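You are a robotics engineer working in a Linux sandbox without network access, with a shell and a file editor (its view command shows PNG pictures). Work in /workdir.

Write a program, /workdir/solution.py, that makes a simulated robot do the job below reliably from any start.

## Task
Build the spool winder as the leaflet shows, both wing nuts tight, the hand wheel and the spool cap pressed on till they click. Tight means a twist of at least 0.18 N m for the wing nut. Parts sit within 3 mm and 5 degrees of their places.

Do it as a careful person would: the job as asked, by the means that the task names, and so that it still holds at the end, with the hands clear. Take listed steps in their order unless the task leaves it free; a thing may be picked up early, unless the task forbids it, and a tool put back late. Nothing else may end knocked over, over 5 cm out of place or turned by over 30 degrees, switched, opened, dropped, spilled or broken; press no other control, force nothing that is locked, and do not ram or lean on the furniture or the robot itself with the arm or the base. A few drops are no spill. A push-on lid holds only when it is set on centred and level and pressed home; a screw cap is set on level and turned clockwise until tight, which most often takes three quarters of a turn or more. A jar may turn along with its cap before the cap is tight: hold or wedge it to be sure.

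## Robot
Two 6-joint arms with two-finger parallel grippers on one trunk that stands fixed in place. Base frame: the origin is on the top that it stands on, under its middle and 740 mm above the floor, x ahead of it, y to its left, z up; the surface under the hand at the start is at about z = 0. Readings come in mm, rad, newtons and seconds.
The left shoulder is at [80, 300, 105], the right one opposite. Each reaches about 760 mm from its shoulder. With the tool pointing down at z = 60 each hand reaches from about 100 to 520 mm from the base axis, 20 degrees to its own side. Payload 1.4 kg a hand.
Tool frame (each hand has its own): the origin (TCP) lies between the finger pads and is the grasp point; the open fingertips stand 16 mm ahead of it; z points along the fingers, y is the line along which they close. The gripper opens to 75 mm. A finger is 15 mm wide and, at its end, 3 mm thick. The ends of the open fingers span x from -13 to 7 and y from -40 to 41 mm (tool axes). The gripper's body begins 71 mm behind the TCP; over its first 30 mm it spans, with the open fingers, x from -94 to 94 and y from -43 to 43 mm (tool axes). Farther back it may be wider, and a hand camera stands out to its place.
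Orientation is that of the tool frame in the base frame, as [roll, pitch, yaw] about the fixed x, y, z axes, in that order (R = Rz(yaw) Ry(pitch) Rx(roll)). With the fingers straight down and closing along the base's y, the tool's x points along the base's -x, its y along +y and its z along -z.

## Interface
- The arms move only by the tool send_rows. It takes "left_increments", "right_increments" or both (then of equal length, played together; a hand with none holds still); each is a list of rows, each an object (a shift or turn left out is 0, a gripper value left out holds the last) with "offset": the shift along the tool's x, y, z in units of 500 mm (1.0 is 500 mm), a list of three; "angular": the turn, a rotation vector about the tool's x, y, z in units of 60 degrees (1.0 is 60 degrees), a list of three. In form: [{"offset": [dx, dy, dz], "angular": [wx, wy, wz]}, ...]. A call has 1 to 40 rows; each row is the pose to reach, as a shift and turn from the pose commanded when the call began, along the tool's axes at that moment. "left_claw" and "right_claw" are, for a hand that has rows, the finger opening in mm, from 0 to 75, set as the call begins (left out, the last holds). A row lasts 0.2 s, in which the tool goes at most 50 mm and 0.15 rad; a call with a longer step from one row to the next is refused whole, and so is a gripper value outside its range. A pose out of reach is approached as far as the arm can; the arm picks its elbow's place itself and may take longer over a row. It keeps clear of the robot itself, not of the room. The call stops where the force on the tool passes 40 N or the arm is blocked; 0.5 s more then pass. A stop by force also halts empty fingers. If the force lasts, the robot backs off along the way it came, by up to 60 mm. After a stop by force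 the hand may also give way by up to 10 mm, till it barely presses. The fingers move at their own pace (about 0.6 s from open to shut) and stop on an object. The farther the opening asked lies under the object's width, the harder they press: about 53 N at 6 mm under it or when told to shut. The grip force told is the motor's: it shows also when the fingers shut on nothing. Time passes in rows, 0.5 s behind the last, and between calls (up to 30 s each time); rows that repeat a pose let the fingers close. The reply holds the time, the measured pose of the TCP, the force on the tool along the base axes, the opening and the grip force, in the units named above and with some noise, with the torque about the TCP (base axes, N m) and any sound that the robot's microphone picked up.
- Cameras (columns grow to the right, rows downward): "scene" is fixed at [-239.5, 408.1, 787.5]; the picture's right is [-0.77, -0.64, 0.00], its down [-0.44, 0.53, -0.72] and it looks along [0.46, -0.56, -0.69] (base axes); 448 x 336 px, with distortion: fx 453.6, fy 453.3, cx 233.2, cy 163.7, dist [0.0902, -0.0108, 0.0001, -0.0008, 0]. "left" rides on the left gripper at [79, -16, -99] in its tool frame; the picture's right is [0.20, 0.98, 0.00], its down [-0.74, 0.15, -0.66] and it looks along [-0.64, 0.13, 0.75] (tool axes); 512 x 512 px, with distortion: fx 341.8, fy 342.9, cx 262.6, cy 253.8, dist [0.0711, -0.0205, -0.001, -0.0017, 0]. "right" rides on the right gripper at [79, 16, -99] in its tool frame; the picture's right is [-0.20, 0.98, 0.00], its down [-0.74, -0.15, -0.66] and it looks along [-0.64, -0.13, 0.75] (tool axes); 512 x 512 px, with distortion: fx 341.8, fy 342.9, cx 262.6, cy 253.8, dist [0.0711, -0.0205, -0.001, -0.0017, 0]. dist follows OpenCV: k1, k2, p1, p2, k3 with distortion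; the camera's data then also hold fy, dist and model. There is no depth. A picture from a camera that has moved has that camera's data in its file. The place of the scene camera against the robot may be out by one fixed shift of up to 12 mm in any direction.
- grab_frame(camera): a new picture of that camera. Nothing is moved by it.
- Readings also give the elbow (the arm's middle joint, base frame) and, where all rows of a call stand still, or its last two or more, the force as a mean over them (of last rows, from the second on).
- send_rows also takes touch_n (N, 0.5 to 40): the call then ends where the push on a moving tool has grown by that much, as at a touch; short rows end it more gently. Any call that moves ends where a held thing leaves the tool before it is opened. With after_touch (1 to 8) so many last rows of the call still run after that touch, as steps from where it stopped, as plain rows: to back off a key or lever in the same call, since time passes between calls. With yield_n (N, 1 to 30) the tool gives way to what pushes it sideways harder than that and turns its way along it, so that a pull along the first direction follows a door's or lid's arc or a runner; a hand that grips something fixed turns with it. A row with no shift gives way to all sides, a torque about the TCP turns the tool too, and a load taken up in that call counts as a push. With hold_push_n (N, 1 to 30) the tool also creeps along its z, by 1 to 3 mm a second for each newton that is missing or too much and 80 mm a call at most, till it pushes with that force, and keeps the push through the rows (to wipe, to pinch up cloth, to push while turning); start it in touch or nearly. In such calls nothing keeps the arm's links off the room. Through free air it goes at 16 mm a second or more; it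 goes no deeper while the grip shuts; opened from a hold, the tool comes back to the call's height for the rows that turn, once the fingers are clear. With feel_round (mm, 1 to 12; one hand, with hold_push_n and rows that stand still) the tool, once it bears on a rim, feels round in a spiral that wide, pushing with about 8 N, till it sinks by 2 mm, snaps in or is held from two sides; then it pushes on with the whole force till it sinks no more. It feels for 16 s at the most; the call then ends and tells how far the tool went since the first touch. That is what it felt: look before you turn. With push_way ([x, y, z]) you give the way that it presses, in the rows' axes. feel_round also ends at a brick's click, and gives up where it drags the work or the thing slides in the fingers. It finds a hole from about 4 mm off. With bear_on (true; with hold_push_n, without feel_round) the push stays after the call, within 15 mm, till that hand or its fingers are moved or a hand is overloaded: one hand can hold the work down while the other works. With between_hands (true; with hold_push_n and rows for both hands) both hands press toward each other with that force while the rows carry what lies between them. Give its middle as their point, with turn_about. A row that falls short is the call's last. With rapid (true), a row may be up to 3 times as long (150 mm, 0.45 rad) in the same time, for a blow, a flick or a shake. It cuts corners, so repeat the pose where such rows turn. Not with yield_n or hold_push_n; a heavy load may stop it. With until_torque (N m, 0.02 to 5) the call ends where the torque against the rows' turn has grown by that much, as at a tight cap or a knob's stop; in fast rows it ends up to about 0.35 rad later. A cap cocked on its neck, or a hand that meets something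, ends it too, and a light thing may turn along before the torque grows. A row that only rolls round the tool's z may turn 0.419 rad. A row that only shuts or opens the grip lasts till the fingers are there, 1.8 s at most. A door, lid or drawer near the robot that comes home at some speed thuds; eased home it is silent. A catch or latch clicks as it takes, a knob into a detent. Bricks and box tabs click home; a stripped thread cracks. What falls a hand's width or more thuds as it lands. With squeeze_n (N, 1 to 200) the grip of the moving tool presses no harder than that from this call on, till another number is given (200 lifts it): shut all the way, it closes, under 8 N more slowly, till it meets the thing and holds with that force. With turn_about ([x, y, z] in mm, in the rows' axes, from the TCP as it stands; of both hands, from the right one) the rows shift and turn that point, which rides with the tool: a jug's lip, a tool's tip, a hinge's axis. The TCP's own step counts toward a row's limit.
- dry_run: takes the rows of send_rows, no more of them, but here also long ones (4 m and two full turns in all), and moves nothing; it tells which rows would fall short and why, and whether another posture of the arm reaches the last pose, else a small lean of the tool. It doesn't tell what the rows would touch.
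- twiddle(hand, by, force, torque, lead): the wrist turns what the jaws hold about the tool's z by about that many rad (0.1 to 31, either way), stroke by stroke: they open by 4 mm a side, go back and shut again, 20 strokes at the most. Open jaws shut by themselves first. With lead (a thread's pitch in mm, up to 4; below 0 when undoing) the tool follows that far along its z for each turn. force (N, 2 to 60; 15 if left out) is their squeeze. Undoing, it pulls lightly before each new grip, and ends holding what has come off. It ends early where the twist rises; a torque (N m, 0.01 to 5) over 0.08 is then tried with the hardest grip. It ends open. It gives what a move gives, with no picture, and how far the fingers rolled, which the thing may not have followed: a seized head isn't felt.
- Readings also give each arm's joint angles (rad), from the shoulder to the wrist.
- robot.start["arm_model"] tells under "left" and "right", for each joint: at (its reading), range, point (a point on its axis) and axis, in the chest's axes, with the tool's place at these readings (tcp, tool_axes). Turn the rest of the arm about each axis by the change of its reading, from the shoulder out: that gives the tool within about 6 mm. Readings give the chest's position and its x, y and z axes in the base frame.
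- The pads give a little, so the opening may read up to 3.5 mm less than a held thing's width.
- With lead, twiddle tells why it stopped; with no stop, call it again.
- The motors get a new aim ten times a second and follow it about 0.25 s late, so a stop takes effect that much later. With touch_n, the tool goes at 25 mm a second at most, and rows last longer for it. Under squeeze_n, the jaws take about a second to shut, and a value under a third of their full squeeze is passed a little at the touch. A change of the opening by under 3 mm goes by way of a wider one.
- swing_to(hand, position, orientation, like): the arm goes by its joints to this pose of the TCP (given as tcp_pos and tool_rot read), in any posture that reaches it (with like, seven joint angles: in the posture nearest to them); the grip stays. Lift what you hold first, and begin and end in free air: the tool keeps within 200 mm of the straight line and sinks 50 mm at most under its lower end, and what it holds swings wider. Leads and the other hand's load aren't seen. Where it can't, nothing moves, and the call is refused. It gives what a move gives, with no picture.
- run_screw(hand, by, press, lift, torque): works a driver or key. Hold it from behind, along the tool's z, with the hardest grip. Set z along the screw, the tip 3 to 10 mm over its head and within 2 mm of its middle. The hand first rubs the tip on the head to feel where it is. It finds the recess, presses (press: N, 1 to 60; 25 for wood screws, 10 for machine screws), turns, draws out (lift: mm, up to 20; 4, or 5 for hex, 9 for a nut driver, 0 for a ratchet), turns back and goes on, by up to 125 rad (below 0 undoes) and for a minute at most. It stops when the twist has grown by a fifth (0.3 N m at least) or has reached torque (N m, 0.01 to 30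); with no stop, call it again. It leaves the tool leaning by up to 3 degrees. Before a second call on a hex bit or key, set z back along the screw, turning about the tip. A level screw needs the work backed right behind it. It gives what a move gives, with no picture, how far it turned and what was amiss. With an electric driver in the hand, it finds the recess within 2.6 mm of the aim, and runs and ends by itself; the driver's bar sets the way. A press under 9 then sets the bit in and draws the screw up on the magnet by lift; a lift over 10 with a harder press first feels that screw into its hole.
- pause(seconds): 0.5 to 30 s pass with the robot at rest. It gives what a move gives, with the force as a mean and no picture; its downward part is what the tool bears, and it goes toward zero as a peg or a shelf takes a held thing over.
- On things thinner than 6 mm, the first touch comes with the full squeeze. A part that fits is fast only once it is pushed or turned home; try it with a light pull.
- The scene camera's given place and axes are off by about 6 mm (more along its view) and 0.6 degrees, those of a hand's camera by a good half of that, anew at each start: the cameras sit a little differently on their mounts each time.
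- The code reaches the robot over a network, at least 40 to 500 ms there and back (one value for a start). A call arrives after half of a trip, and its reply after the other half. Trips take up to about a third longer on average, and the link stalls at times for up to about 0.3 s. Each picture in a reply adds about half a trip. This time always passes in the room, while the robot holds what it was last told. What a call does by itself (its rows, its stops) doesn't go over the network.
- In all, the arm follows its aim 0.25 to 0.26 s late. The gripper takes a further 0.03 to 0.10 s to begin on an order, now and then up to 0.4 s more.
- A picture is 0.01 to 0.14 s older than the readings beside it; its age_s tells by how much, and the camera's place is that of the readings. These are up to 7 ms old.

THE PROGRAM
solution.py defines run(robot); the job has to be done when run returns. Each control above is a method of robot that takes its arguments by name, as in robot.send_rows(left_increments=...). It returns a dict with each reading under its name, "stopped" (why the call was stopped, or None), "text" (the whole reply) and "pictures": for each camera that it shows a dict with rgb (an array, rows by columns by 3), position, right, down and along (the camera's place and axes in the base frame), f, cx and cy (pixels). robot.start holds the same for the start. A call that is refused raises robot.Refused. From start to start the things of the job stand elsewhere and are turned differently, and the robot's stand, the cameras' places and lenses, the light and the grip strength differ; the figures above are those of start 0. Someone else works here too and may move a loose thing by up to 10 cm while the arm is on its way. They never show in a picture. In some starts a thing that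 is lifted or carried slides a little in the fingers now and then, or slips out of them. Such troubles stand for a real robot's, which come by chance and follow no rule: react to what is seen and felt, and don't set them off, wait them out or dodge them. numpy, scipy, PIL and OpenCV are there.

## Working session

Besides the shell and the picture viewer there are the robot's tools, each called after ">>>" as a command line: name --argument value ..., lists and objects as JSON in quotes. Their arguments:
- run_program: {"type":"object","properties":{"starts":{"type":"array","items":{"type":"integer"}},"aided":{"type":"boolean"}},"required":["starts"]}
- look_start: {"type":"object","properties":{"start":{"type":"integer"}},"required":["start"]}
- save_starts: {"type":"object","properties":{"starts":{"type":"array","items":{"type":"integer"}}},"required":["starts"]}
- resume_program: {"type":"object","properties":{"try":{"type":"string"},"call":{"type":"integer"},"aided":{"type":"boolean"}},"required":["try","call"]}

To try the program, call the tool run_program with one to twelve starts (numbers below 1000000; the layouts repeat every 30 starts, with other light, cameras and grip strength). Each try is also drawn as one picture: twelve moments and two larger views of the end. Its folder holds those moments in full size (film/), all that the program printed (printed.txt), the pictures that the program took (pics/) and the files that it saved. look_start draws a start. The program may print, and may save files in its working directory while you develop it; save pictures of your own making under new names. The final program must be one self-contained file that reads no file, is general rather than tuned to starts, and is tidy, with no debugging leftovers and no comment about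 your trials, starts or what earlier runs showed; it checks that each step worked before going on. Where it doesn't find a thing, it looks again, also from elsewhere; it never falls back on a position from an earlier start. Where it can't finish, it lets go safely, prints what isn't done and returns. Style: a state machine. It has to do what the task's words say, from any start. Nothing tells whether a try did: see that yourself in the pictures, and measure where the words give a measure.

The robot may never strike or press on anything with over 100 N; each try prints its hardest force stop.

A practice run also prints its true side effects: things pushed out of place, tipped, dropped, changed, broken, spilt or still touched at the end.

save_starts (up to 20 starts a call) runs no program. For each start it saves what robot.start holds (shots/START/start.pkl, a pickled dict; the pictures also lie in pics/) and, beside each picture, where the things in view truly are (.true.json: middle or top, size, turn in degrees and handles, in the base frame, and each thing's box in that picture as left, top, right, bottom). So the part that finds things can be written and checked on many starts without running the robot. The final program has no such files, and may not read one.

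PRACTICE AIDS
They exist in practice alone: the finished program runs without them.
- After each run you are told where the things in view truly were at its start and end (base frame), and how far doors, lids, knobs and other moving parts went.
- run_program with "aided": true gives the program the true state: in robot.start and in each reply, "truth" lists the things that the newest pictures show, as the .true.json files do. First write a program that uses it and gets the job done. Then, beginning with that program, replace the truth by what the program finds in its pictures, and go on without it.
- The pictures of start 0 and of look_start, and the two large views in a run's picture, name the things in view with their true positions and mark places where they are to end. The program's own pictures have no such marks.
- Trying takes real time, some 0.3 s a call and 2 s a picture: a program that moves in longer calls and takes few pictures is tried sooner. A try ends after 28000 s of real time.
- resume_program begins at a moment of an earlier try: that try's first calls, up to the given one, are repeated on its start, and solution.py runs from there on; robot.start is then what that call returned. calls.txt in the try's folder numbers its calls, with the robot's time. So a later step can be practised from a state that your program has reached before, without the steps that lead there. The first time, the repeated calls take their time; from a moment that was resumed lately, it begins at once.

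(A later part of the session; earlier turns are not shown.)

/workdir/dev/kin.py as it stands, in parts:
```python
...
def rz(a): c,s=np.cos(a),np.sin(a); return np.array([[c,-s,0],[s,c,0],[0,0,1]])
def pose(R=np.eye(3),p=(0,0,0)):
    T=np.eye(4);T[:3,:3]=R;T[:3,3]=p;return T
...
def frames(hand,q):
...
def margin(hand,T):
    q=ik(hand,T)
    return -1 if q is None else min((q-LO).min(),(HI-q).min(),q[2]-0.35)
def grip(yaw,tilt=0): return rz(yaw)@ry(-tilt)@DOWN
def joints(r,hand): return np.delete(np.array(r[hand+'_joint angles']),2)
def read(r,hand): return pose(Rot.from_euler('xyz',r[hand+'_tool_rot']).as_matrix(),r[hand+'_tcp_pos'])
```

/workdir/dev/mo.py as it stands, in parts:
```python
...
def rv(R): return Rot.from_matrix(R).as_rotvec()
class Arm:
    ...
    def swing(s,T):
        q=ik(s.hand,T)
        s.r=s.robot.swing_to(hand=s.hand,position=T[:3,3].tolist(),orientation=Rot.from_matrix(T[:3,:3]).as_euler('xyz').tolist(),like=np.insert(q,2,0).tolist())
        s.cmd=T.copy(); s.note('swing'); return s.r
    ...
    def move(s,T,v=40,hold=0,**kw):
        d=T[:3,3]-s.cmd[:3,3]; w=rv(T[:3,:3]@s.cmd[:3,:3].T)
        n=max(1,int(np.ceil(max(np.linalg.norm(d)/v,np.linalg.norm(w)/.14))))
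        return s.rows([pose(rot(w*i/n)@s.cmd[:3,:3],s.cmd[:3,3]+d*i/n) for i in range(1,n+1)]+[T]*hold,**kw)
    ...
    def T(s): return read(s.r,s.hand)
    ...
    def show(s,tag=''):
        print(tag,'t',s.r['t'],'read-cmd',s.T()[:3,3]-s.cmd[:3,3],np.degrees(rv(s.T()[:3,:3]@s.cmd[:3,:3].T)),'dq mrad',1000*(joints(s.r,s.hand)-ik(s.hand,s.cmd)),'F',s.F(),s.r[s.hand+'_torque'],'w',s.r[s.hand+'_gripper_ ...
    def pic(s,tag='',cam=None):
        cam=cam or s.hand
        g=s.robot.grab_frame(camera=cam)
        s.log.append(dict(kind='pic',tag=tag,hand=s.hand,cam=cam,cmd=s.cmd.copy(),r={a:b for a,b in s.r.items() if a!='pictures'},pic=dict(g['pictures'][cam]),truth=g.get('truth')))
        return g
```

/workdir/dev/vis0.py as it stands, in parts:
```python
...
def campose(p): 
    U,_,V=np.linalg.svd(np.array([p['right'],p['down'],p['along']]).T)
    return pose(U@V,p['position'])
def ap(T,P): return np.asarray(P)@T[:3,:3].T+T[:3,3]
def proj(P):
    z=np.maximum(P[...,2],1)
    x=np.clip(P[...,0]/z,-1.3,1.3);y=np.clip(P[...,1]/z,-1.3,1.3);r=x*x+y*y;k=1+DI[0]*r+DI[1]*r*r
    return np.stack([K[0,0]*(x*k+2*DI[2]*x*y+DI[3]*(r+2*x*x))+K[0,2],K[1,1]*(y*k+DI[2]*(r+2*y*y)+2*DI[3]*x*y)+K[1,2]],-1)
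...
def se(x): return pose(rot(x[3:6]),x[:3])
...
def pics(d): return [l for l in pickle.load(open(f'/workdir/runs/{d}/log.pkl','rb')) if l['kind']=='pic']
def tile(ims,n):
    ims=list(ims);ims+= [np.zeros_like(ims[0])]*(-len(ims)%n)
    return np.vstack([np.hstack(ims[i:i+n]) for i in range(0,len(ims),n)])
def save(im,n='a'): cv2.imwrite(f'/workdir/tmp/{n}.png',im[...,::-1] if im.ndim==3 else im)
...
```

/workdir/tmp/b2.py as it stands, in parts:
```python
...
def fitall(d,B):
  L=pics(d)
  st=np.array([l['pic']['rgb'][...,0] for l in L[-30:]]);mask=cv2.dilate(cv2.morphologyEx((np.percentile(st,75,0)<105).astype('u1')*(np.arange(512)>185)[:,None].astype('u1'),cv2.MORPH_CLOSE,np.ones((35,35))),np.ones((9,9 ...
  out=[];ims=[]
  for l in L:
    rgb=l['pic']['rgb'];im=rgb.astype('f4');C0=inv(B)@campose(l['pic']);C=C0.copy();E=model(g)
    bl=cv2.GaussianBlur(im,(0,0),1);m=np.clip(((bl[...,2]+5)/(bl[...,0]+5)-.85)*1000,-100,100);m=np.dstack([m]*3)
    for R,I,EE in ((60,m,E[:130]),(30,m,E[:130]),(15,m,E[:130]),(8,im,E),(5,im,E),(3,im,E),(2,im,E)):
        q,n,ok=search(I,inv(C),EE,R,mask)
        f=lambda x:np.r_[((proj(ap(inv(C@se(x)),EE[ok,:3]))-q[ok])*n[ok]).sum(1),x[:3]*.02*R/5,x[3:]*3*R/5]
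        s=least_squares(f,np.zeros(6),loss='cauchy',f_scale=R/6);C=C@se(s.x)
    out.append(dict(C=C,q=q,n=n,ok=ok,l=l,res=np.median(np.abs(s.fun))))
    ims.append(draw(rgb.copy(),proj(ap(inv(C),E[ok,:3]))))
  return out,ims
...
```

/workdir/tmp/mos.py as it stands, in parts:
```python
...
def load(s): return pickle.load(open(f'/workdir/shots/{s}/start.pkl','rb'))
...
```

View /workdir/tmp/a.png

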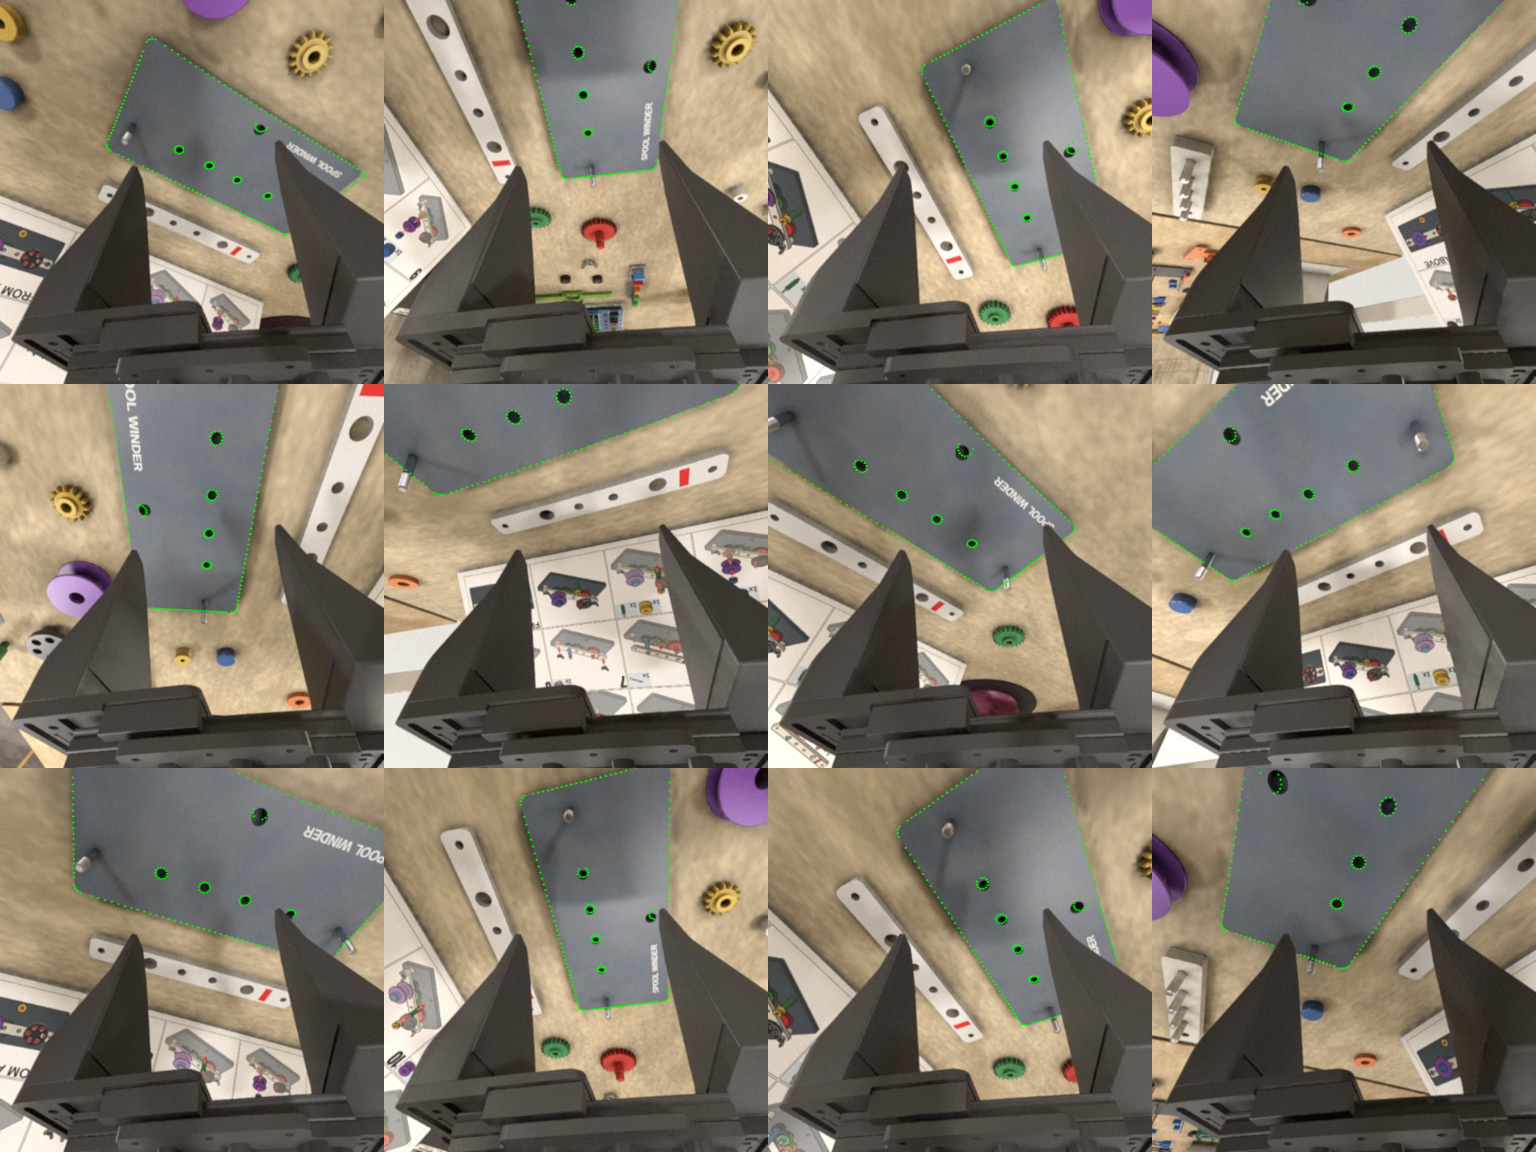

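```bash
cd /workdir && sed -i 's/^g=np.array.*/g=np.array([-56,-16,18,52,18,4.1,0,-40,5.1,6])/' tmp/b2.py && python3 - <<'E'
s=open('/workdir/tmp/b2.py').read()
s=s.replace("        f=lambda x:np.r_[((proj","        if R<10: ok&=~(((EE[:,4]*(C[0,3]-EE[:,0])-EE[:,3]*(C[1,3]-EE[:,1]))>0)&((np.arange(len(EE))<130)|(np.arange(len(EE))>=194)))\n        f=lambda x:np.r_[((proj")
open('/workdir/tmp/b2.py','w').write(s)
E
python3 tmp/b2.py
cat > tmp/b3.py <<'E'
import sys; sys.path.insert(0,'dev')
from vis0 import *
al=pickle.load(open('tmp/b2.pkl','rb'))
for d,O in al.items():
    X0=inv(read(O[0]['l']['r'],'right'))@campose(O[0]['l']['pic'])
    Q=np.array([ik('right',read(o['l']['r'],'right')) for o in O])
    Xs=np.array([(lambda X:np.r_[X[:3,3],np.degrees(rv(X[:3,:3]))])(inv(read(o['l']['r'],'right'))@campose(o['l']['pic'])) for o in O]);print('X',Xs.mean(0),Xs.std(0))
    for i in (0,1,2,3,4,5,6,7,8,9,10,11,12,13,14,15,16,17,26,27,28,29,34,35,36,37,38,39,40,41,42,43,44,45,46,47):
        o=O[i];T=o['W']@inv(X0);Tr=read(o['l']['r'],'right')
        if d.endswith('0'): print(i,o['l']['tag'],T[:3,3]-Tr[:3,3],np.degrees(rv(T[:3,:3]@Tr[:3,:3].T)),(1000*(ik('right',T)-Q[i])).round(),Q[i])
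E
python3 tmp/b3.py
```

```text
[0.1  0.11 0.1  0.14 0.12 0.1  0.11 0.11 0.12 0.11 0.1  0.1  0.09 0.11 0.09 0.09 0.1  0.09 0.11 0.09 0.1  0.1  0.09 0.09 0.13 0.1  0.1  0.1  0.11 0.11 0.11 0.11 0.13
 0.1  0.09 0.09 0.1  0.08 0.11 0.15 0.13 0.09 0.13 0.1  0.12 0.12 0.09 0.16 0.09 0.1  0.17 0.07 0.09 0.08 0.09 0.1  0.08 0.11 0.05 0.1  0.08 0.09 0.09 0.11 0.14 0.13
 0.09 0.16]
[0.22 0.22 0.26 0.19 0.24 0.22 0.22 0.27 0.19 0.26 0.25 0.21 0.22 0.21 0.3  0.27 0.27 0.27 0.26 0.2  0.21 0.23 0.26 0.25 0.24 0.25 0.24 0.22 0.22 0.26 0.27 0.26 0.22
 0.27 0.28 0.28 0.23 0.19 0.15 0.19 0.23 0.13 0.29 0.16 0.2  0.29 0.27 0.29 0.29 0.2  0.23 0.24 0.17 0.25 0.16 0.21 0.18 0.31 0.26 0.32 0.15 0.23 0.19 0.18 0.16 0.21
 0.22 0.33]
[-56.   -16.01  18.    52.02  18.04   4.01  -0.03 -38.18   4.84   6.32] 0.08589027532058996
X [ 78.95  17.51 -98.51 -29.47 -36.26  96.76] [0.66 0.46 0.24 0.06 0.07 0.05]
0  [-6.72 -1.8  -1.97] [ 0.67  0.94 -0.83] [ -4. -22.  41. -12. -19.  11.] [0.59 0.46 1.3  1.37 1.57 0.  ]
1  [-6.54 -2.09 -1.13] [ 0.72  0.9  -0.88] [ -5. -20.  35.  -9. -19.  10.] [0.59 0.46 1.46 1.21 1.57 0.  ]
2 small 0 1 [-6.2  -2.18 -0.94] [ 0.76  0.79 -0.88] [ -6. -21.  35. -10. -19.  10.] [0.59 0.46 1.46 1.21 1.57 0.  ]
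3 small 0 1 [-5.95 -2.23 -1.08] [ 0.71  0.88 -0.9 ] [ -6. -19.  33.  -8. -19.  10.] [0.59 0.46 1.46 1.21 1.57 0.  ]
4 small 0 2 [-5.37 -2.27 -1.18] [ 0.69  0.89 -0.88] [ -7. -16.  30.  -8. -18.   8.] [0.59 0.47 1.45 1.21 1.57 0.  ]
5 small 0 4 [-5.7  -2.19 -1.28] [ 0.68  0.81 -0.9 ] [ -6. -18.  34. -10. -18.  10.] [0.59 0.49 1.43 1.22 1.57 0.  ]
6 small 0 -1 [-6.02 -2.19 -1.43] [ 0.6  0.9 -0.9] [ -5. -17.  33.  -8. -17.  11.] [0.59 0.49 1.43 1.21 1.57 0.  ]
7 small 0 -1 [-5.59 -2.76 -1.51] [ 0.64  0.9  -0.87] [ -7. -18.  34.  -9. -18.   8.] [0.59 0.49 1.43 1.21 1.57 0.  ]
8 small 0 -2 [-5.12 -2.93 -1.67] [ 0.72  0.94 -1.  ] [ -9. -16.  32.  -9. -19.   8.] [0.59 0.49 1.43 1.22 1.57 0.  ]
9 small 0 -4 [-5.64 -2.93 -1.53] [ 0.59  0.97 -1.03] [ -8. -16.  32.  -7. -18.  10.] [0.59 0.49 1.45 1.21 1.57 0.  ]
10 small 1 1 [-5.58 -2.83 -1.48] [ 0.6   0.94 -1.04] [ -8. -16.  32.  -8. -18.  10.] [0.59 0.49 1.45 1.21 1.57 0.  ]
11 small 1 1 [-5.13 -3.84 -1.45] [ 0.6   0.93 -1.16] [-11. -17.  33.  -8. -18.   9.] [0.59 0.49 1.45 1.21 1.57 0.  ]
12 small 1 2 [-4.76 -4.18 -1.43] [ 0.61  0.93 -1.19] [-12. -17.  33.  -8. -18.   8.] [0.59 0.49 1.45 1.21 1.57 0.  ]
13 small 1 4 [-4.86 -3.97 -1.52] [ 0.55  0.98 -1.15] [-11. -16.  31.  -7. -18.   9.] [0.6  0.48 1.46 1.21 1.57 0.01]
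14 small 1 -1 [-4.82 -3.94 -1.48] [ 0.56  0.93 -1.15] [-11. -16.  32.  -8. -17.   9.] [0.6  0.48 1.46 1.21 1.57 0.01]
15 small 1 -1 [-4.93 -3.67 -1.5 ] [ 0.58  0.93 -1.14] [-10. -16.  32.  -8. -18.   9.] [0.6  0.48 1.46 1.21 1.57 0.01]
16 small 1 -2 [-5.74 -2.59 -1.36] [ 0.57  0.95 -0.97] [ -7. -16.  31.  -7. -18.  10.] [0.6  0.48 1.46 1.21 1.57 0.01]
17 small 1 -4 [-5.7  -2.08 -1.52] [ 0.58  0.91 -0.95] [ -6. -15.  31.  -8. -17.  11.] [0.59 0.48 1.46 1.21 1.57 0.01]
26 rot 0 1 [-5.09 -3.36 -1.08] [ 0.68  0.9  -1.13] [-10. -17.  31.  -7. -19.   9.] [0.6  0.48 1.45 1.21 1.58 0.01]
27 rot 0 3 [-5.19 -3.43 -1.45] [ 0.77  0.98 -1.17] [-11. -17.  32.  -8. -21.   9.] [0.61 0.48 1.45 1.22 1.64 0.02]
28 rot 0 -1 [-5.13 -3.22 -1.35] [ 0.62  0.87 -1.12] [ -9. -17.  31.  -7. -18.  10.] [0.61 0.48 1.45 1.22 1.63 0.02]
29 rot 0 -3 [-5.96 -2.31 -1.33] [ 0.53  0.84 -0.91] [ -5. -17.  32.  -8. -16.  11.] [0.59 0.48 1.46 1.21 1.58 0.01]
34 rot 2 1 [-5.89 -2.16 -1.41] [ 0.56  0.94 -0.8 ] [ -5. -16.  30.  -7. -17.   8.] [0.59 0.49 1.45 1.22 1.58 0.01]
35 rot 2 3 [-5.98 -2.12 -1.41] [ 0.53  0.99 -0.8 ] [ -5. -15.  29.  -5. -17.   9.] [0.59 0.48 1.46 1.21 1.58 0.05]
36 rot 2 -1 [-6.09 -2.2  -1.46] [ 0.54  0.94 -0.87] [ -5. -16.  31.  -7. -17.  10.] [0.59 0.48 1.46 1.21 1.58 0.05]
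37 rot 2 -3 [-5.3  -3.44 -1.65] [ 0.56  1.02 -1.21] [-10. -15.  31.  -6. -18.  11.] [0.59 0.48 1.46 1.21 1.57 0.  ]
38 big [-5.05 -3.11 -1.64] [ 0.81  0.49 -0.91] [-10. -22.  32. -11. -17.   5.] [ 0.58  0.23  1.57  1.37  1.58 -0.48]
39 big [ 1.24 -7.35 -2.17] [ 0.49  0.84 -1.2 ] [-26.  -5.  14.  -1. -16.  -5.] [ 0.61  0.35  1.34  1.41  1.41 -1.37]
40 big [-1.03 -4.95 -1.59] [ 0.85  0.48 -0.99] [-18. -12.  19.  -8. -17.  -2.] [ 0.6   0.42  1.36  1.43  1.73 -1.07]
41 big [-6.36  4.18 -3.19] [ 1.12  1.01 -0.41] [  7.  -5.  18.  -3. -24.  19.] [0.55 0.19 1.69 1.11 1.84 1.03]
42 big [-2.46  4.93  1.08] [ 0.91  0.63 -0.86] [  7.  -2.   4.  -1. -19.  21.] [0.44 0.37 1.45 1.33 1.45 1.44]
43 big [-6.81 -1.55 -4.32] [ 1.02  1.12 -0.54] [ -4. -19.  39. -12. -22.  13.] [0.6  0.28 1.55 0.96 1.72 0.39]
44 big [-3.56 -6.62 -1.95] [ 0.32  0.83 -1.17] [-15. -20.  35.  -8. -14.   6.] [ 0.75  0.36  1.45  1.29  1.56 -0.47]
45 big [-6.73  0.92 -1.69] [ 0.85  0.76 -0.71] [  2. -22.  43. -18. -18.  16.] [0.61 0.58 1.16 1.32 1.62 0.66]
46 big [-4.71 -3.23 -1.43] [ 0.62  0.8  -0.87] [ -9. -17.  31.  -8. -17.   6.] [ 0.57  0.47  1.35  1.33  1.58 -0.26]
47 big [-0.01 -6.67 -2.23] [ 0.79  0.86 -1.25] [-27.  -6.  13.  -2. -20.  -5.] [ 0.6   0.28  1.52  1.37  1.63 -1.31]
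X [ 77.99  16.1  -98.56 -29.52 -36.21  96.82] [0.46 0.6  0.21 0.06 0.05 0.05]
```

```bash
cd /workdir && sed -i 's/^g=np.array.*/g=np.array([-56,-16,18,52,18,4.0,0,-38,5.0,6])/' tmp/b2.py && python3 tmp/b2.py | tail -1
cat > tmp/b4.py <<'E'
import sys; sys.path.insert(0,'dev')
from vis0 import *
al=pickle.load(open('tmp/b2.pkl','rb'))
def grav(hand,q):
    F=frames(hand,q);s=SIDE[hand]
    ms=[(1,1.4,(0,0,132)),(2,1.0,(122,0,55)),(3,.45,(20,0,-55)),(4,.4,(0,0,-35)),(5,.7,(-15,0,-85))]
    ax=[(0,0,-s),(0,1,0),(0,1,0),(0,1,0),(s,0,0),(0,0,s)]
    return np.array([sum(np.cross(ap(F[k],c)-F[j][:3,3],(0,0,-9.81*m))@(F[j][:3,:3]@ax[j]) for k,m,c in ms if k>=j)/1000 for j in range(6)])
for d,O in al.items():
    X0=inv(read(O[0]['l']['r'],'right'))@campose(O[0]['l']['pic']);X0[:3,3]=(79,16.3,-99)
    Q=np.array([ik('right',read(o['l']['r'],'right')) for o in O]);G=np.array([grav('right',q) for q in Q])
    DQ=np.array([ik('right',o['l']['cmd']) for o in O])-Q
    idx=[0,1]+list(range(38,68))
    for useg in (0,1):
      def f(x,idx=idx,pr=True):
        r=[]
        for i in idx:
            T=fk('right',Q[i]+x[:6]+useg*x[6:12]*G[i]);Tm=pose(p=x[18:21])@O[i]['W']@inv(se(x[12:18])@X0)
            r.append(np.r_[Tm[:3,3]-T[:3,3],np.degrees(rv(Tm[:3,:3]@T[:3,:3].T))*5] if pr else 1000*(ik('right',Tm)-ik('right',T)))
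        return np.r_[np.ravel(r),x[:6]/.05,x[6:12]/.02,x[12:15]/4,x[15:18]/.01,x[18:21]/(.5,.5,3)] if pr else np.array(r)
      s=least_squares(f,np.zeros(21),x_scale='jac',loss='soft_l1');x=s.x
      print(d,'off',x[:6]*1000,'comp',x[6:12]*1000,'cam',x[12:15],np.degrees(x[15:18]),'base',x[18:21],'rms',s.fun[:6*len(idx)].reshape(-1,6).std(0)/(1,1,1,5,5,5))
    R=f(x,idx,False);print(R.std(0),[round(np.corrcoef(R[:,j],DQ[idx,j])[0,1],2) for j in range(6)])
    print(np.sort(R[:,0]).round(1));print(np.sort(R[:,4]).round(1));print(np.sort(R[:,5]).round(1));print(G.mean(0),G.std(0))
E
python3 tmp/b4.py
```

```text
[-55.99 -15.98  18.03  52.04  18.03   4.01   0.01 -38.02   5.05   6.29] 0.07716217942081895
005_start0 off [ -7.87   2.71   8.98  -6.5  -19.82   8.44] comp [-0.  0. -0.  0. -0.  0.] cam [ 5.96  1.82 -3.6 ] [0.01 0.15 0.02] base [-0.43  0.61  3.2 ] rms [1.02 4.07 1.71 0.69 1.   1.  ]
005_start0 off [ -7.8   -0.78   5.68  -3.66 -19.35   8.51] comp [-0.    0.3  -0.02  8.38 16.82  0.04] cam [ 6.21  1.81 -1.29] [-0.    0.16  0.02] base [-0.54  0.51  2.02] rms [1.07 4.08 1.7  0.7  0.97 0.99]
[22.33  2.33  5.62 14.47 31.29 31.28] [np.float64(-0.09), np.float64(-0.24), np.float64(-0.19), np.float64(-0.26), np.float64(-0.15), np.float64(-0.19)]
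[-127.4   -7.5   -3.4   -3.4   -3.3   -3.1   -2.4   -2.3   -2.3   -1.8   -1.8   -1.8   -1.7   -1.7   -1.6   -0.1    0.5    0.5    1.1    1.1    1.4    1.7    2.1    2.3
    2.5    2.6    2.9    2.9    3.1    3.6    4.     4.4]
[-179.6   -4.    -3.3   -1.9   -1.7   -1.4   -1.4   -1.4   -1.    -0.9   -0.8   -0.7   -0.4   -0.3   -0.2   -0.2   -0.1    0.1    0.2    0.2    0.2    0.3    0.3    0.8
    0.9    1.6    1.7    1.7    2.1    2.5    2.8    4. ]
[-179.3   -4.7   -4.7   -3.6   -2.9   -2.8   -2.3   -2.    -2.    -1.8   -1.    -0.9   -0.8   -0.1    0.4    0.4    0.5    0.5    0.6    0.8    1.1    1.1    1.2    1.7
    1.8    1.9    1.9    2.1    2.5    3.2    3.5    3.7]
[ 0.    8.63  5.17  0.06 -0.01  0.  ] [0.   0.74 0.17 0.17 0.06 0.  ]
005_start3 off [11.68  3.64 -6.47 11.88 34.14 11.31] comp [ 0.  0.  0. -0. -0.  0.] cam [ 1.88 -4.1  -4.38] [ 0.47 -0.13  0.07] base [-1.41 -0.57  4.42] rms [2.21 1.25 1.53 0.14 0.14 0.22]
005_start3 off [ 11.75   3.89 -22.71  11.62  34.94  11.37] comp [-0.    0.04  2.79  5.29 16.32 -0.15] cam [ 2.14 -4.07 -1.84] [ 0.43 -0.09  0.07] base [-1.1  -0.65  2.09] rms [2.25 1.27 1.48 0.11 0.11 0.22]
[ 3.03 10.84  3.34  8.37  1.82  2.36] [np.float64(-0.78), np.float64(-0.15), np.float64(-0.16), np.float64(0.2), np.float64(-0.11), np.float64(-0.47)]
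[-4.9 -4.7 -3.9 -3.8 -3.6 -3.3 -3.1 -3.  -2.9 -2.4 -2.4 -2.2 -1.9 -1.3 -1.  -0.6  1.1  1.2  1.3  1.3  1.5  1.6  1.6  1.6  1.9  2.2  2.7  3.5  4.1  4.2  5.5  6. ]
[-3.2 -2.9 -2.8 -2.6 -1.9 -1.5 -1.5 -1.2 -1.  -1.  -0.9 -0.9 -0.8 -0.8 -0.6 -0.3 -0.2 -0.1  0.   0.2  0.5  0.8  0.9  1.2  1.6  1.7  2.   2.4  2.5  2.7  3.2  4. ]
[-4.7 -3.2 -3.1 -2.9 -2.7 -2.7 -2.3 -2.2 -1.9 -1.7 -1.6 -0.6 -0.3 -0.1 -0.1 -0.1  0.   0.4  0.8  0.8  0.9  1.1  1.4  1.4  1.6  1.7  2.2  2.5  3.   4.   4.3  5.1]
[ 0.    6.24  5.13  0.04 -0.01 -0.  ] [0.   0.79 0.19 0.17 0.06 0.  ]
```

```bash
cd /workdir
cat > solution.py <<'E'
import sys; sys.path.insert(0,'/workdir/dev')
from mo import *
def run(robot):
    log=[]; so=sys.stdout; sys.stdout=open('out.txt','w')
    try: go(robot,log)
    finally: pickle.dump(log,open('log.pkl','wb')); sys.stdout.close(); sys.stdout=so
def go(robot,log):
    a=Arm(robot,'right',log)
    th={}
    def add(L):
        for t in L: th[(t['name'],tuple(t['centre']))]=t
    add(robot.start['truth'])
    for az in (.9,.3,-.3,-.9,-1.4):
        a.swing(pose(grip(az),(60+260*np.cos(az),-300+260*np.sin(az),160)));add(a.pic('survey')['truth'])
    b=[t for t in th.values() if t['name']=='winder base'][0]
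    c=np.array(b['centre']);c[2]=0
    az=np.arctan2(c[1]+300,c[0]-60)
    rng=np.random.default_rng(0);n=0
    while n<8:
        T=pose(grip(az+(n-3.5)*.45,rng.uniform(-.2,.3)),c+(rng.uniform(-30,30),rng.uniform(-40,40),rng.uniform(90,140)))
        if margin('right',T)<.08: continue
        a.swing(T);a.pic('big');n+=1
    done=set()
    for t in sorted(th.values(),key=lambda t:np.arctan2(t['centre'][1]+300,t['centre'][0]-60)):
        print(t)
        if 'leaflet' in t['name'] or t['name'] in done or t['name'] in('fluted nut','fan bracket','control board') or t['centre'][1]<-700 or t['centre'][1]>60: continue
        if t['name']!='wing nut': done.add(t['name'])
        c=np.array(t['centre']);top=t['foot_top_z'][1]
        if t['name']=='winder base': c=c+rz(np.radians(t['yaw']))@(100,18,0)
        az=np.arctan2(c[1]+300,c[0]-60)
        for yaws,tilt in (((0,.6,1.2),0),((0,.5,-.5,1,-1),.75),((1.2,-1.2,.7,0,1.6),-.3)):
          for yaw in yaws:
            R=grip(az+yaw,tilt);u=R@np.array([79,16,-140.]);u/=np.linalg.norm(u)
            p=c+u*130-R@np.array([79,16,-99.])
            while p[2]<max(top+25,45) and tilt<.5 or p[2]<58: p+=u
            T=pose(R,p);U=pose(R,(p[0],p[1],max(p[2],105)))
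            if min(margin('right',T),margin('right',U))<.03: continue
            try:
                a.move(U);a.move(T);a.show(t['name']);a.pic(t['name']);log[-1]['thing']=t;log[-1]['c']=c;a.move(U)
            except robot.Refused as e: print(e)
            break
E
```

```text
(no output)
```

>>> run_program --starts '[6,14]' --aided true

```text
start 6: the program ran to its end; ended at 277 s after 186 calls; force stops 0; side effects: none; picture: runs/006_start6/film.png
truly, at the start (base frame, mm): winder base middle [341.0, -338.0, 23.0], turned -84.0 degrees; crank gear middle [338.0, -87.0, 18.0], turned 67.0 degrees; small idler gear middle [238.0, -191.0, 8.0], turned 14.0 degrees; large idler gear middle [190.0, -38.0, 8.0], turned 93.0 degrees; spindle gear middle [417.0, -118.0, 33.0], turned -17.0 degrees; winder pillar middle [333.0, 35.0, 8.0], turned 4.0 degrees; winder bridge middle [474.0, -380.0, 4.0], turned -87.0 degrees; spool collar middle [475.0, -610.0, 4.0], turned 31.0 degrees; empty sample spool middle [91.0, -466.0, 13.0], turned 62.0 degrees; guide post middle [373.0, -672.0, 32.0], turned 91.0 degrees; guide roller middle [211.0, -355.0, 7.0], turned 47.0 degrees; wing nut middle [467.0, -185.0, 8.0], turned -90.0 degrees; wing nut middle [358.0, -9.0, 8.0], turned -57.0 degrees; hand wheel middle [390.0, -600.0, 21.0], turned -137.0 degrees; spool cap middle [122.0, -361.0, 7.0], turned 79.0 degrees; control board middle [363.0, 350.0, 31.0], turned -90.0 degrees
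truly, at the end (base frame, mm): winder base middle [341.0, -338.0, 23.0], turned -84.0 degrees; large idler gear middle [190.0, -38.0, 8.0], turned 93.0 degrees; spindle gear middle [417.0, -118.0, 33.0], turned -17.0 degrees; winder pillar middle [246.0, -264.0, 8.0], turned -125.0 degrees; winder pillar middle [333.0, 35.0, 8.0], turned 4.0 degrees; winder bridge middle [474.0, -380.0, 4.0], turned -87.0 degrees; spool collar middle [475.0, -610.0, 4.0], turned 31.0 degrees; empty sample spool middle [91.0, -466.0, 13.0], turned 62.0 degrees; guide post middle [373.0, -672.0, 32.0], turned 91.0 degrees; guide roller middle [211.0, -355.0, 7.0], turned 47.0 degrees; wing nut middle [467.0, -185.0, 8.0], turned -90.0 degrees; hand wheel middle [390.0, -600.0, 21.0], turned -137.0 degrees; spool cap middle [122.0, -361.0, 7.0], turned 79.0 degrees; control board middle [363.0, 350.0, 31.0], turned -90.0 degrees; fan bracket middle [395.0, 185.0, 7.0], turned -2.0 degrees; terminal block middle [255.0, 199.0, 17.0], turned -90.0 degrees

start 14: the program ran to its end; ended at 172 s after 170 calls; force stops 0; side effects: none; picture: runs/006_start14/film.png
truly, at the start (base frame, mm): winder base middle [327.0, -320.0, 23.0], turned -90.0 degrees; steel axle middle [236.0, -518.0, 21.0], turned -80.0 degrees; steel axle middle [242.0, -549.0, 21.0], turned -80.0 degrees; steel axle middle [247.0, -581.0, 21.0], turned -80.0 degrees; steel axle middle [253.0, -612.0, 21.0], turned -80.0 degrees; crank gear middle [349.0, -123.0, 18.0], turned -84.0 degrees; small idler gear middle [424.0, -157.0, 8.0], turned -48.0 degrees; large idler gear middle [161.0, -216.0, 8.0], turned 12.0 degrees; spindle gear middle [174.0, 47.0, 33.0], turned 83.0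 degrees; winder pillar middle [416.0, -61.0, 8.0], turned -98.0 degrees; winder bridge middle [457.0, -322.0, 4.0], turned -98.0 degrees; spool collar middle [440.0, -498.0, 4.0], turned -40.0 degrees; empty sample spool middle [201.0, -338.0, 13.0], turned 81.0 degrees; guide post middle [93.0, -456.0, 32.0], turned 5.0 degrees; guide roller middle [139.0, -426.0, 7.0], turned -53.0 degrees; hand wheel middle [333.0, -592.0, 21.0], turned -78.0 degrees
truly, at the end (base frame, mm): winder base middle [327.0, -320.0, 23.0], turned -90.0 degrees; steel axle middle [236.0, -518.0, 21.0], turned -80.0 degrees; steel axle middle [242.0, -549.0, 21.0], turned -80.0 degrees; steel axle middle [247.0, -581.0, 21.0], turned -80.0 degrees; steel axle middle [253.0, -612.0, 21.0], turned -80.0 degrees; crank gear middle [349.0, -123.0, 18.0], turned -84.0 degrees; small idler gear middle [424.0, -157.0, 8.0], turned -48.0 degrees; large idler gear middle [161.0, -216.0, 8.0], turned 12.0 degrees; winder pillar middle [341.0, 46.0, 8.0], turned 34.0 degrees; winder pillar middle [416.0, -61.0, 8.0], turned -98.0 degrees; winder bridge middle [457.0, -322.0, 4.0], turned -98.0 degrees; spool collar middle [440.0, -498.0, 4.0], turned -40.0 degrees; empty sample spool middle [201.0, -338.0, 13.0], turned 81.0 degrees; guide post middle [93.0, -456.0, 32.0], turned 5.0 degrees; guide roller middle [139.0, -426.0, 7.0], turned -53.0 degrees; wing nut middle [240.0, -47.0, 8.0], turned 159.0 degrees
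```

```bash
cd /workdir && cat > tmp/c1.py <<'E'
import sys; sys.path.insert(0,'dev')
from vis0 import *
L=[l for l in pics('006_start14') if 'thing' in l]
ims=[]
for i,l in enumerate(L):
    u=proj(ap(inv(campose(l['pic'])),l['c']));s=int(min(max(l['thing']['size'])*3.3+60,400))
    im=cv2.resize(cv2.getRectSubPix(l['pic']['rgb'],(s,s),tuple(map(float,u)))[::-1,::-1],(320,320),interpolation=cv2.INTER_CUBIC)
    cv2.putText(im,f"{i} {l['tag']}",(3,15),0,.5,(0,0,255),1);ims.append(im)
print(len(ims));save(tile(ims[:24],6));save(tile(ims[24:],6),'b')
E
python3 tmp/c1.py; awk '{d=$2-p; p=$2; if(d>4) print $0,d}' runs/006_start6/calls.txt | head
```

```text
36
27 33.7 s send_rows 5.5
```

View /workdir/tmp/a.png

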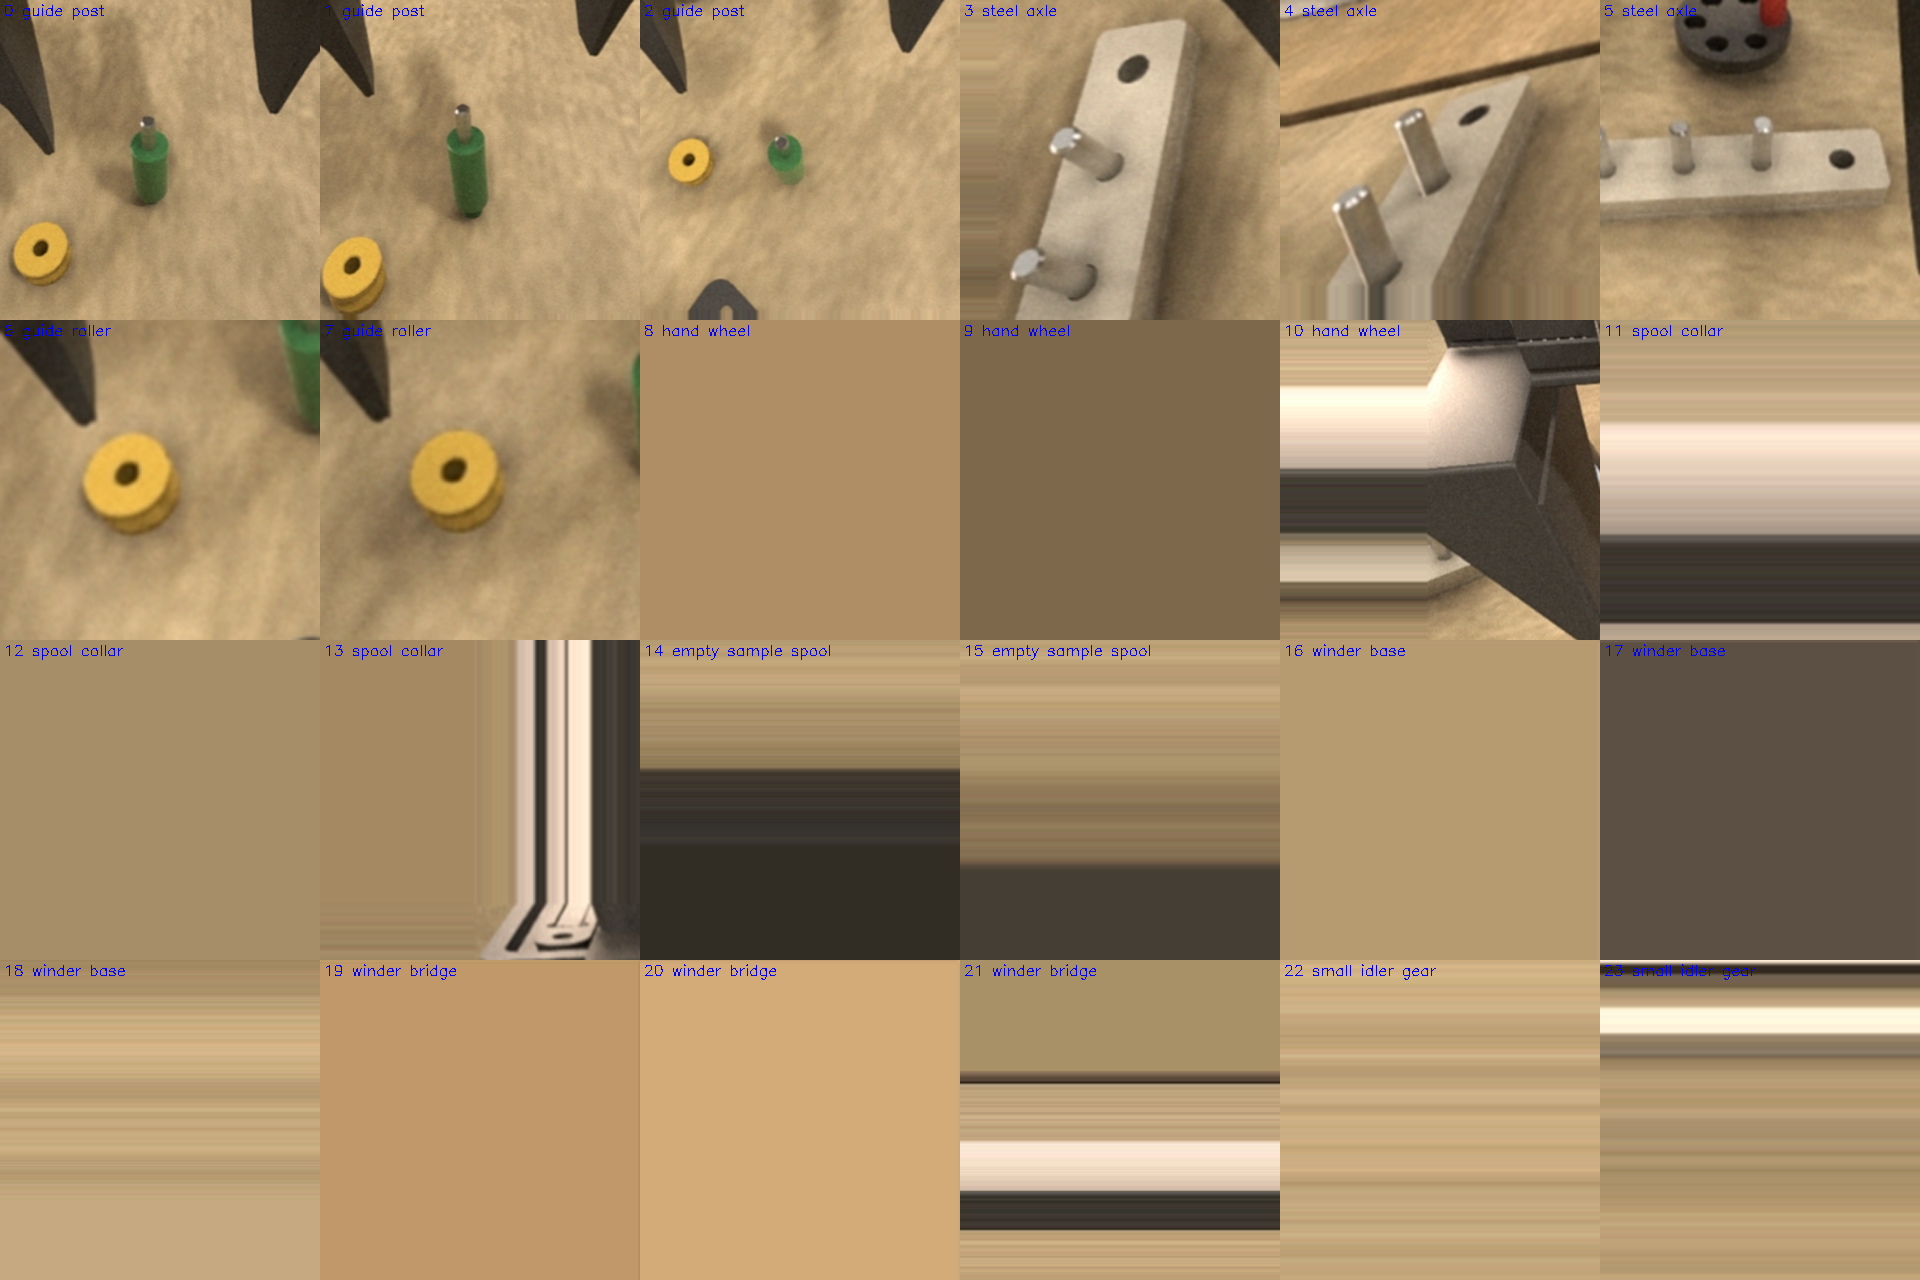

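View /workdir/tmp/b.png

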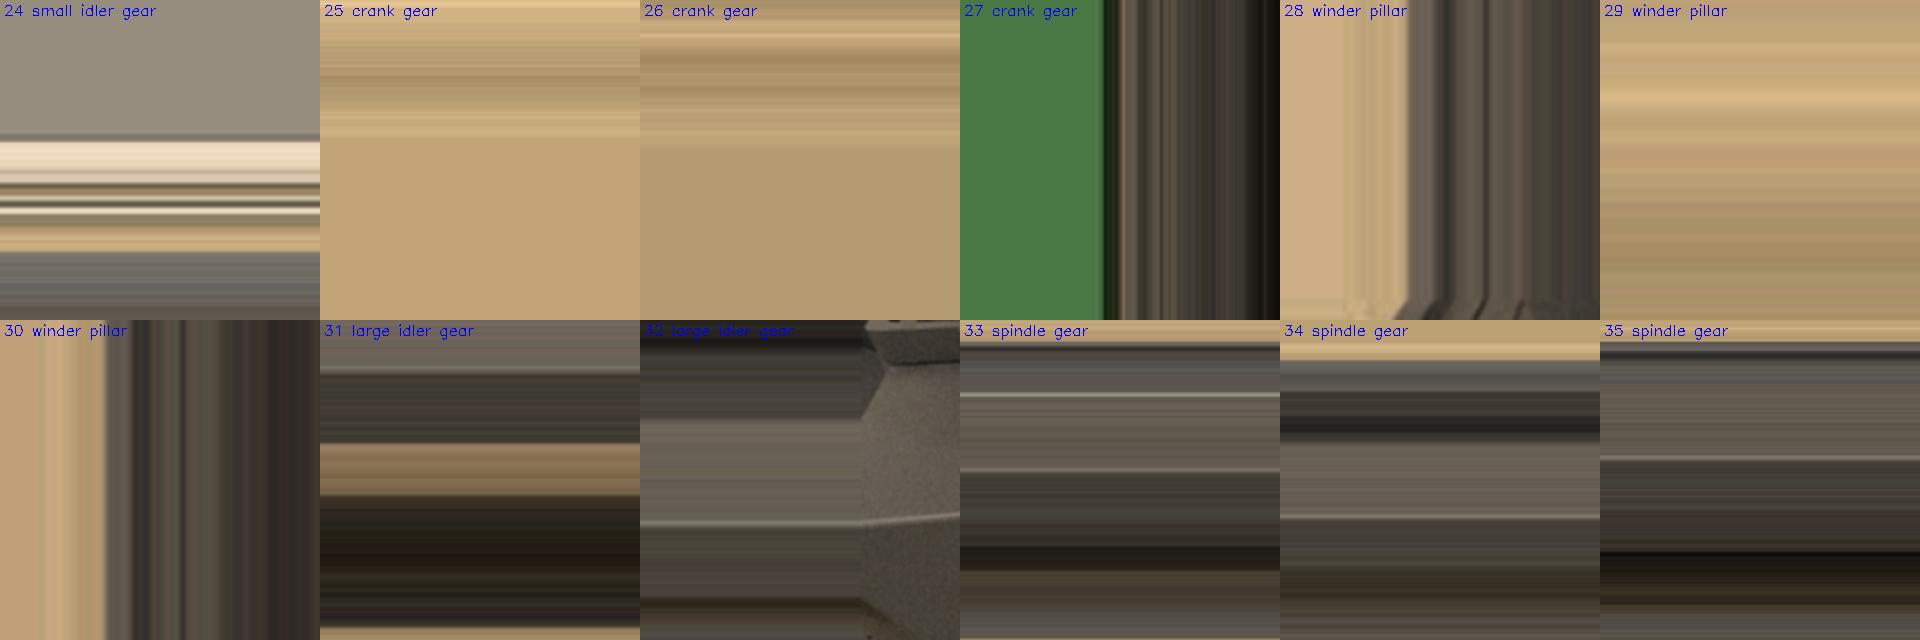

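```bash
cd /workdir && cat > tmp/c2.py <<'E'
import sys; sys.path.insert(0,'dev')
from vis0 import *
for d in ('006_start14','006_start6'):
  L=pickle.load(open(f'runs/{d}/log.pkl','rb'));n=0
  for i,l in enumerate(L):
    if l['kind']=='pic': continue
    e=read(l['r'],'right')[:3,3]-l['cmd'][:3,3]
    ex=[s for s in l['r']['text'].split('\n') if not s.startswith(('t:','left_','right_','chest','right joints'))]
    if np.linalg.norm(e)>10 or ex:
        print(d,i,l['kind'],l['cmd'][:3,3],ik('right',l['cmd']),joints(l['r'],'right'),e,l['r']['stopped'],ex);n+=1
        if n>3: break
E
python3 tmp/c2.py
```

```text
006_start14 30 rows [  88.46 -440.56  105.  ] [-1.38 -1.15  2.56  0.98  1.56 -0.01] [-1.35 -0.62  2.31  1.14  1.58  0.01] [ 2.54 -4.04  2.1 ] None ["right hand out of reach, approached as far as the arm can: row 3 (row 3: the arm would meet the robot's body; short by 1.0 mm and 0.07 rad)"]
006_start14 31 rows [  88.46 -440.56   58.23] [-1.38 -1.24  2.76  0.87  1.56 -0.01] [-1.36 -0.62  2.32  1.14  1.58  0.01] [ 2.24 -4.14 48.47] None ["right hand out of reach, approached as far as the arm can: row 1 (row 1: the arm would meet the robot's body; short by 23.0 mm and 0.0 rad)"]
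006_start14 33 rows [  88.46 -440.56  105.  ] [-1.38 -1.15  2.56  0.98  1.56 -0.01] [-1.36 -0.52  2.12  1.24  1.58 -0.  ] [  5.14 -22.44  40.8 ] None []
006_start14 34 rows [ 101.41 -455.52  105.  ] [-0.91 -0.14  2.12  1.38  1.77 -0.73] [-1.22 -0.06  1.86  1.52  1.55 -0.52] [  1.09 -14.18  35.6 ] None ['right hand out of reach, approached as far as the arm can: row 7 (row 7: joint 4 at its end (1 is at the shoulder); short by 2.0 mm and 0.07 rad)']
006_start6 30 rows [  82.   -390.57  105.  ] [-0.99 -1.35  2.52  1.26  1.84  0.3 ] [-1.37 -0.63  2.32  1.18  1.57  0.01] [  6.2  -45.23   1.3 ] None ["right hand out of reach, approached as far as the arm can: row 3 (row 3: the arm would meet the robot's body; short by 9.0 mm and 0.087 rad)"]
006_start6 31 rows [  82.   -390.57   58.17] [-0.99 -1.5   2.71  1.22  1.84  0.3 ] [-1.37 -0.63  2.32  1.18  1.57  0.01] [  6.2  -45.23  48.13] None ["right hand out of reach, approached as far as the arm can: row 1 (row 1: the arm would meet the robot's body; short by 24.0 mm and 0.0 rad)"]
006_start6 33 rows [  82.   -390.57  105.  ] [-0.99 -1.35  2.52  1.26  1.84  0.3 ] [-1.36 -0.52  2.12  1.27  1.57  0.02] [ 12.   -64.03  39.4 ] None []
006_start6 34 rows [ 101.69 -467.36  105.  ] [-0.95 -0.1   2.09  1.37  1.78 -0.74] [-1.24  0.12  1.78  1.5   1.57 -0.59] [  0.81 -34.54  16.9 ] None ['right hand out of reach, approached as far as the arm can: row 8 (row 8: joint 4 at its end (1 is at the shoulder); short by 4.0 mm and 0.087 rad)']
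```

```bash
cd /workdir && sed -i "s/a.move(U);a.move(T);/a.swing(U);a.swing(T);/; s/=c;a.move(U)/=c;a.swing(U)/; s/<.03: continue/<.03 or ik('right',T)[1]<-.45: continue/" solution.py
```

```text
(no output)
```

>>> run_program --starts '[6]' --aided true

```text
start 6: the program ran to its end; ended at 211 s after 171 calls; force stops 0; side effects: none; picture: runs/007_start6/film.png
truly, at the start (base frame, mm): winder base middle [341.0, -338.0, 23.0], turned -84.0 degrees; crank gear middle [338.0, -87.0, 18.0], turned 67.0 degrees; small idler gear middle [238.0, -191.0, 8.0], turned 14.0 degrees; large idler gear middle [190.0, -38.0, 8.0], turned 93.0 degrees; spindle gear middle [417.0, -118.0, 33.0], turned -17.0 degrees; winder pillar middle [333.0, 35.0, 8.0], turned 4.0 degrees; winder bridge middle [474.0, -380.0, 4.0], turned -87.0 degrees; spool collar middle [475.0, -610.0, 4.0], turned 31.0 degrees; empty sample spool middle [91.0, -466.0, 13.0], turned 62.0 degrees; guide post middle [373.0, -672.0, 32.0], turned 91.0 degrees; guide roller middle [211.0, -355.0, 7.0], turned 47.0 degrees; wing nut middle [467.0, -185.0, 8.0], turned -90.0 degrees; wing nut middle [358.0, -9.0, 8.0], turned -57.0 degrees; hand wheel middle [390.0, -600.0, 21.0], turned -137.0 degrees; spool cap middle [122.0, -361.0, 7.0], turned 79.0 degrees; control board middle [363.0, 350.0, 31.0], turned -90.0 degrees
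truly, at the end (base frame, mm): winder base middle [341.0, -338.0, 23.0], turned -84.0 degrees; crank gear middle [338.0, -87.0, 18.0], turned 67.0 degrees; small idler gear middle [238.0, -191.0, 8.0], turned 14.0 degrees; large idler gear middle [190.0, -38.0, 8.0], turned 93.0 degrees; spindle gear middle [417.0, -118.0, 33.0], turned -17.0 degrees; winder pillar middle [246.0, -264.0, 8.0], turned -125.0 degrees; winder pillar middle [333.0, 35.0, 8.0], turned 4.0 degrees; winder bridge middle [474.0, -380.0, 4.0], turned -87.0 degrees; spool collar middle [475.0, -610.0, 4.0], turned 31.0 degrees; empty sample spool middle [91.0, -466.0, 13.0], turned 62.0 degrees; guide post middle [373.0, -672.0, 32.0], turned 91.0 degrees; guide roller middle [211.0, -355.0, 7.0], turned 47.0 degrees; wing nut middle [467.0, -185.0, 8.0], turned -90.0 degrees; wing nut middle [358.0, -9.0, 8.0], turned -57.0 degrees; hand wheel middle [377.0, -510.0, 21.0], turned -144.0 degrees; spool cap middle [122.0, -361.0, 7.0], turned 79.0 degrees
```

```bash
cd /workdir && sed -i 's/006_start14/007_start6/' tmp/c1.py && python3 tmp/c1.py; grep -v '^{' runs/007_start6/out.txt | grep -v read-cmd
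```

```text
36
it found no way there; nothing moved
```

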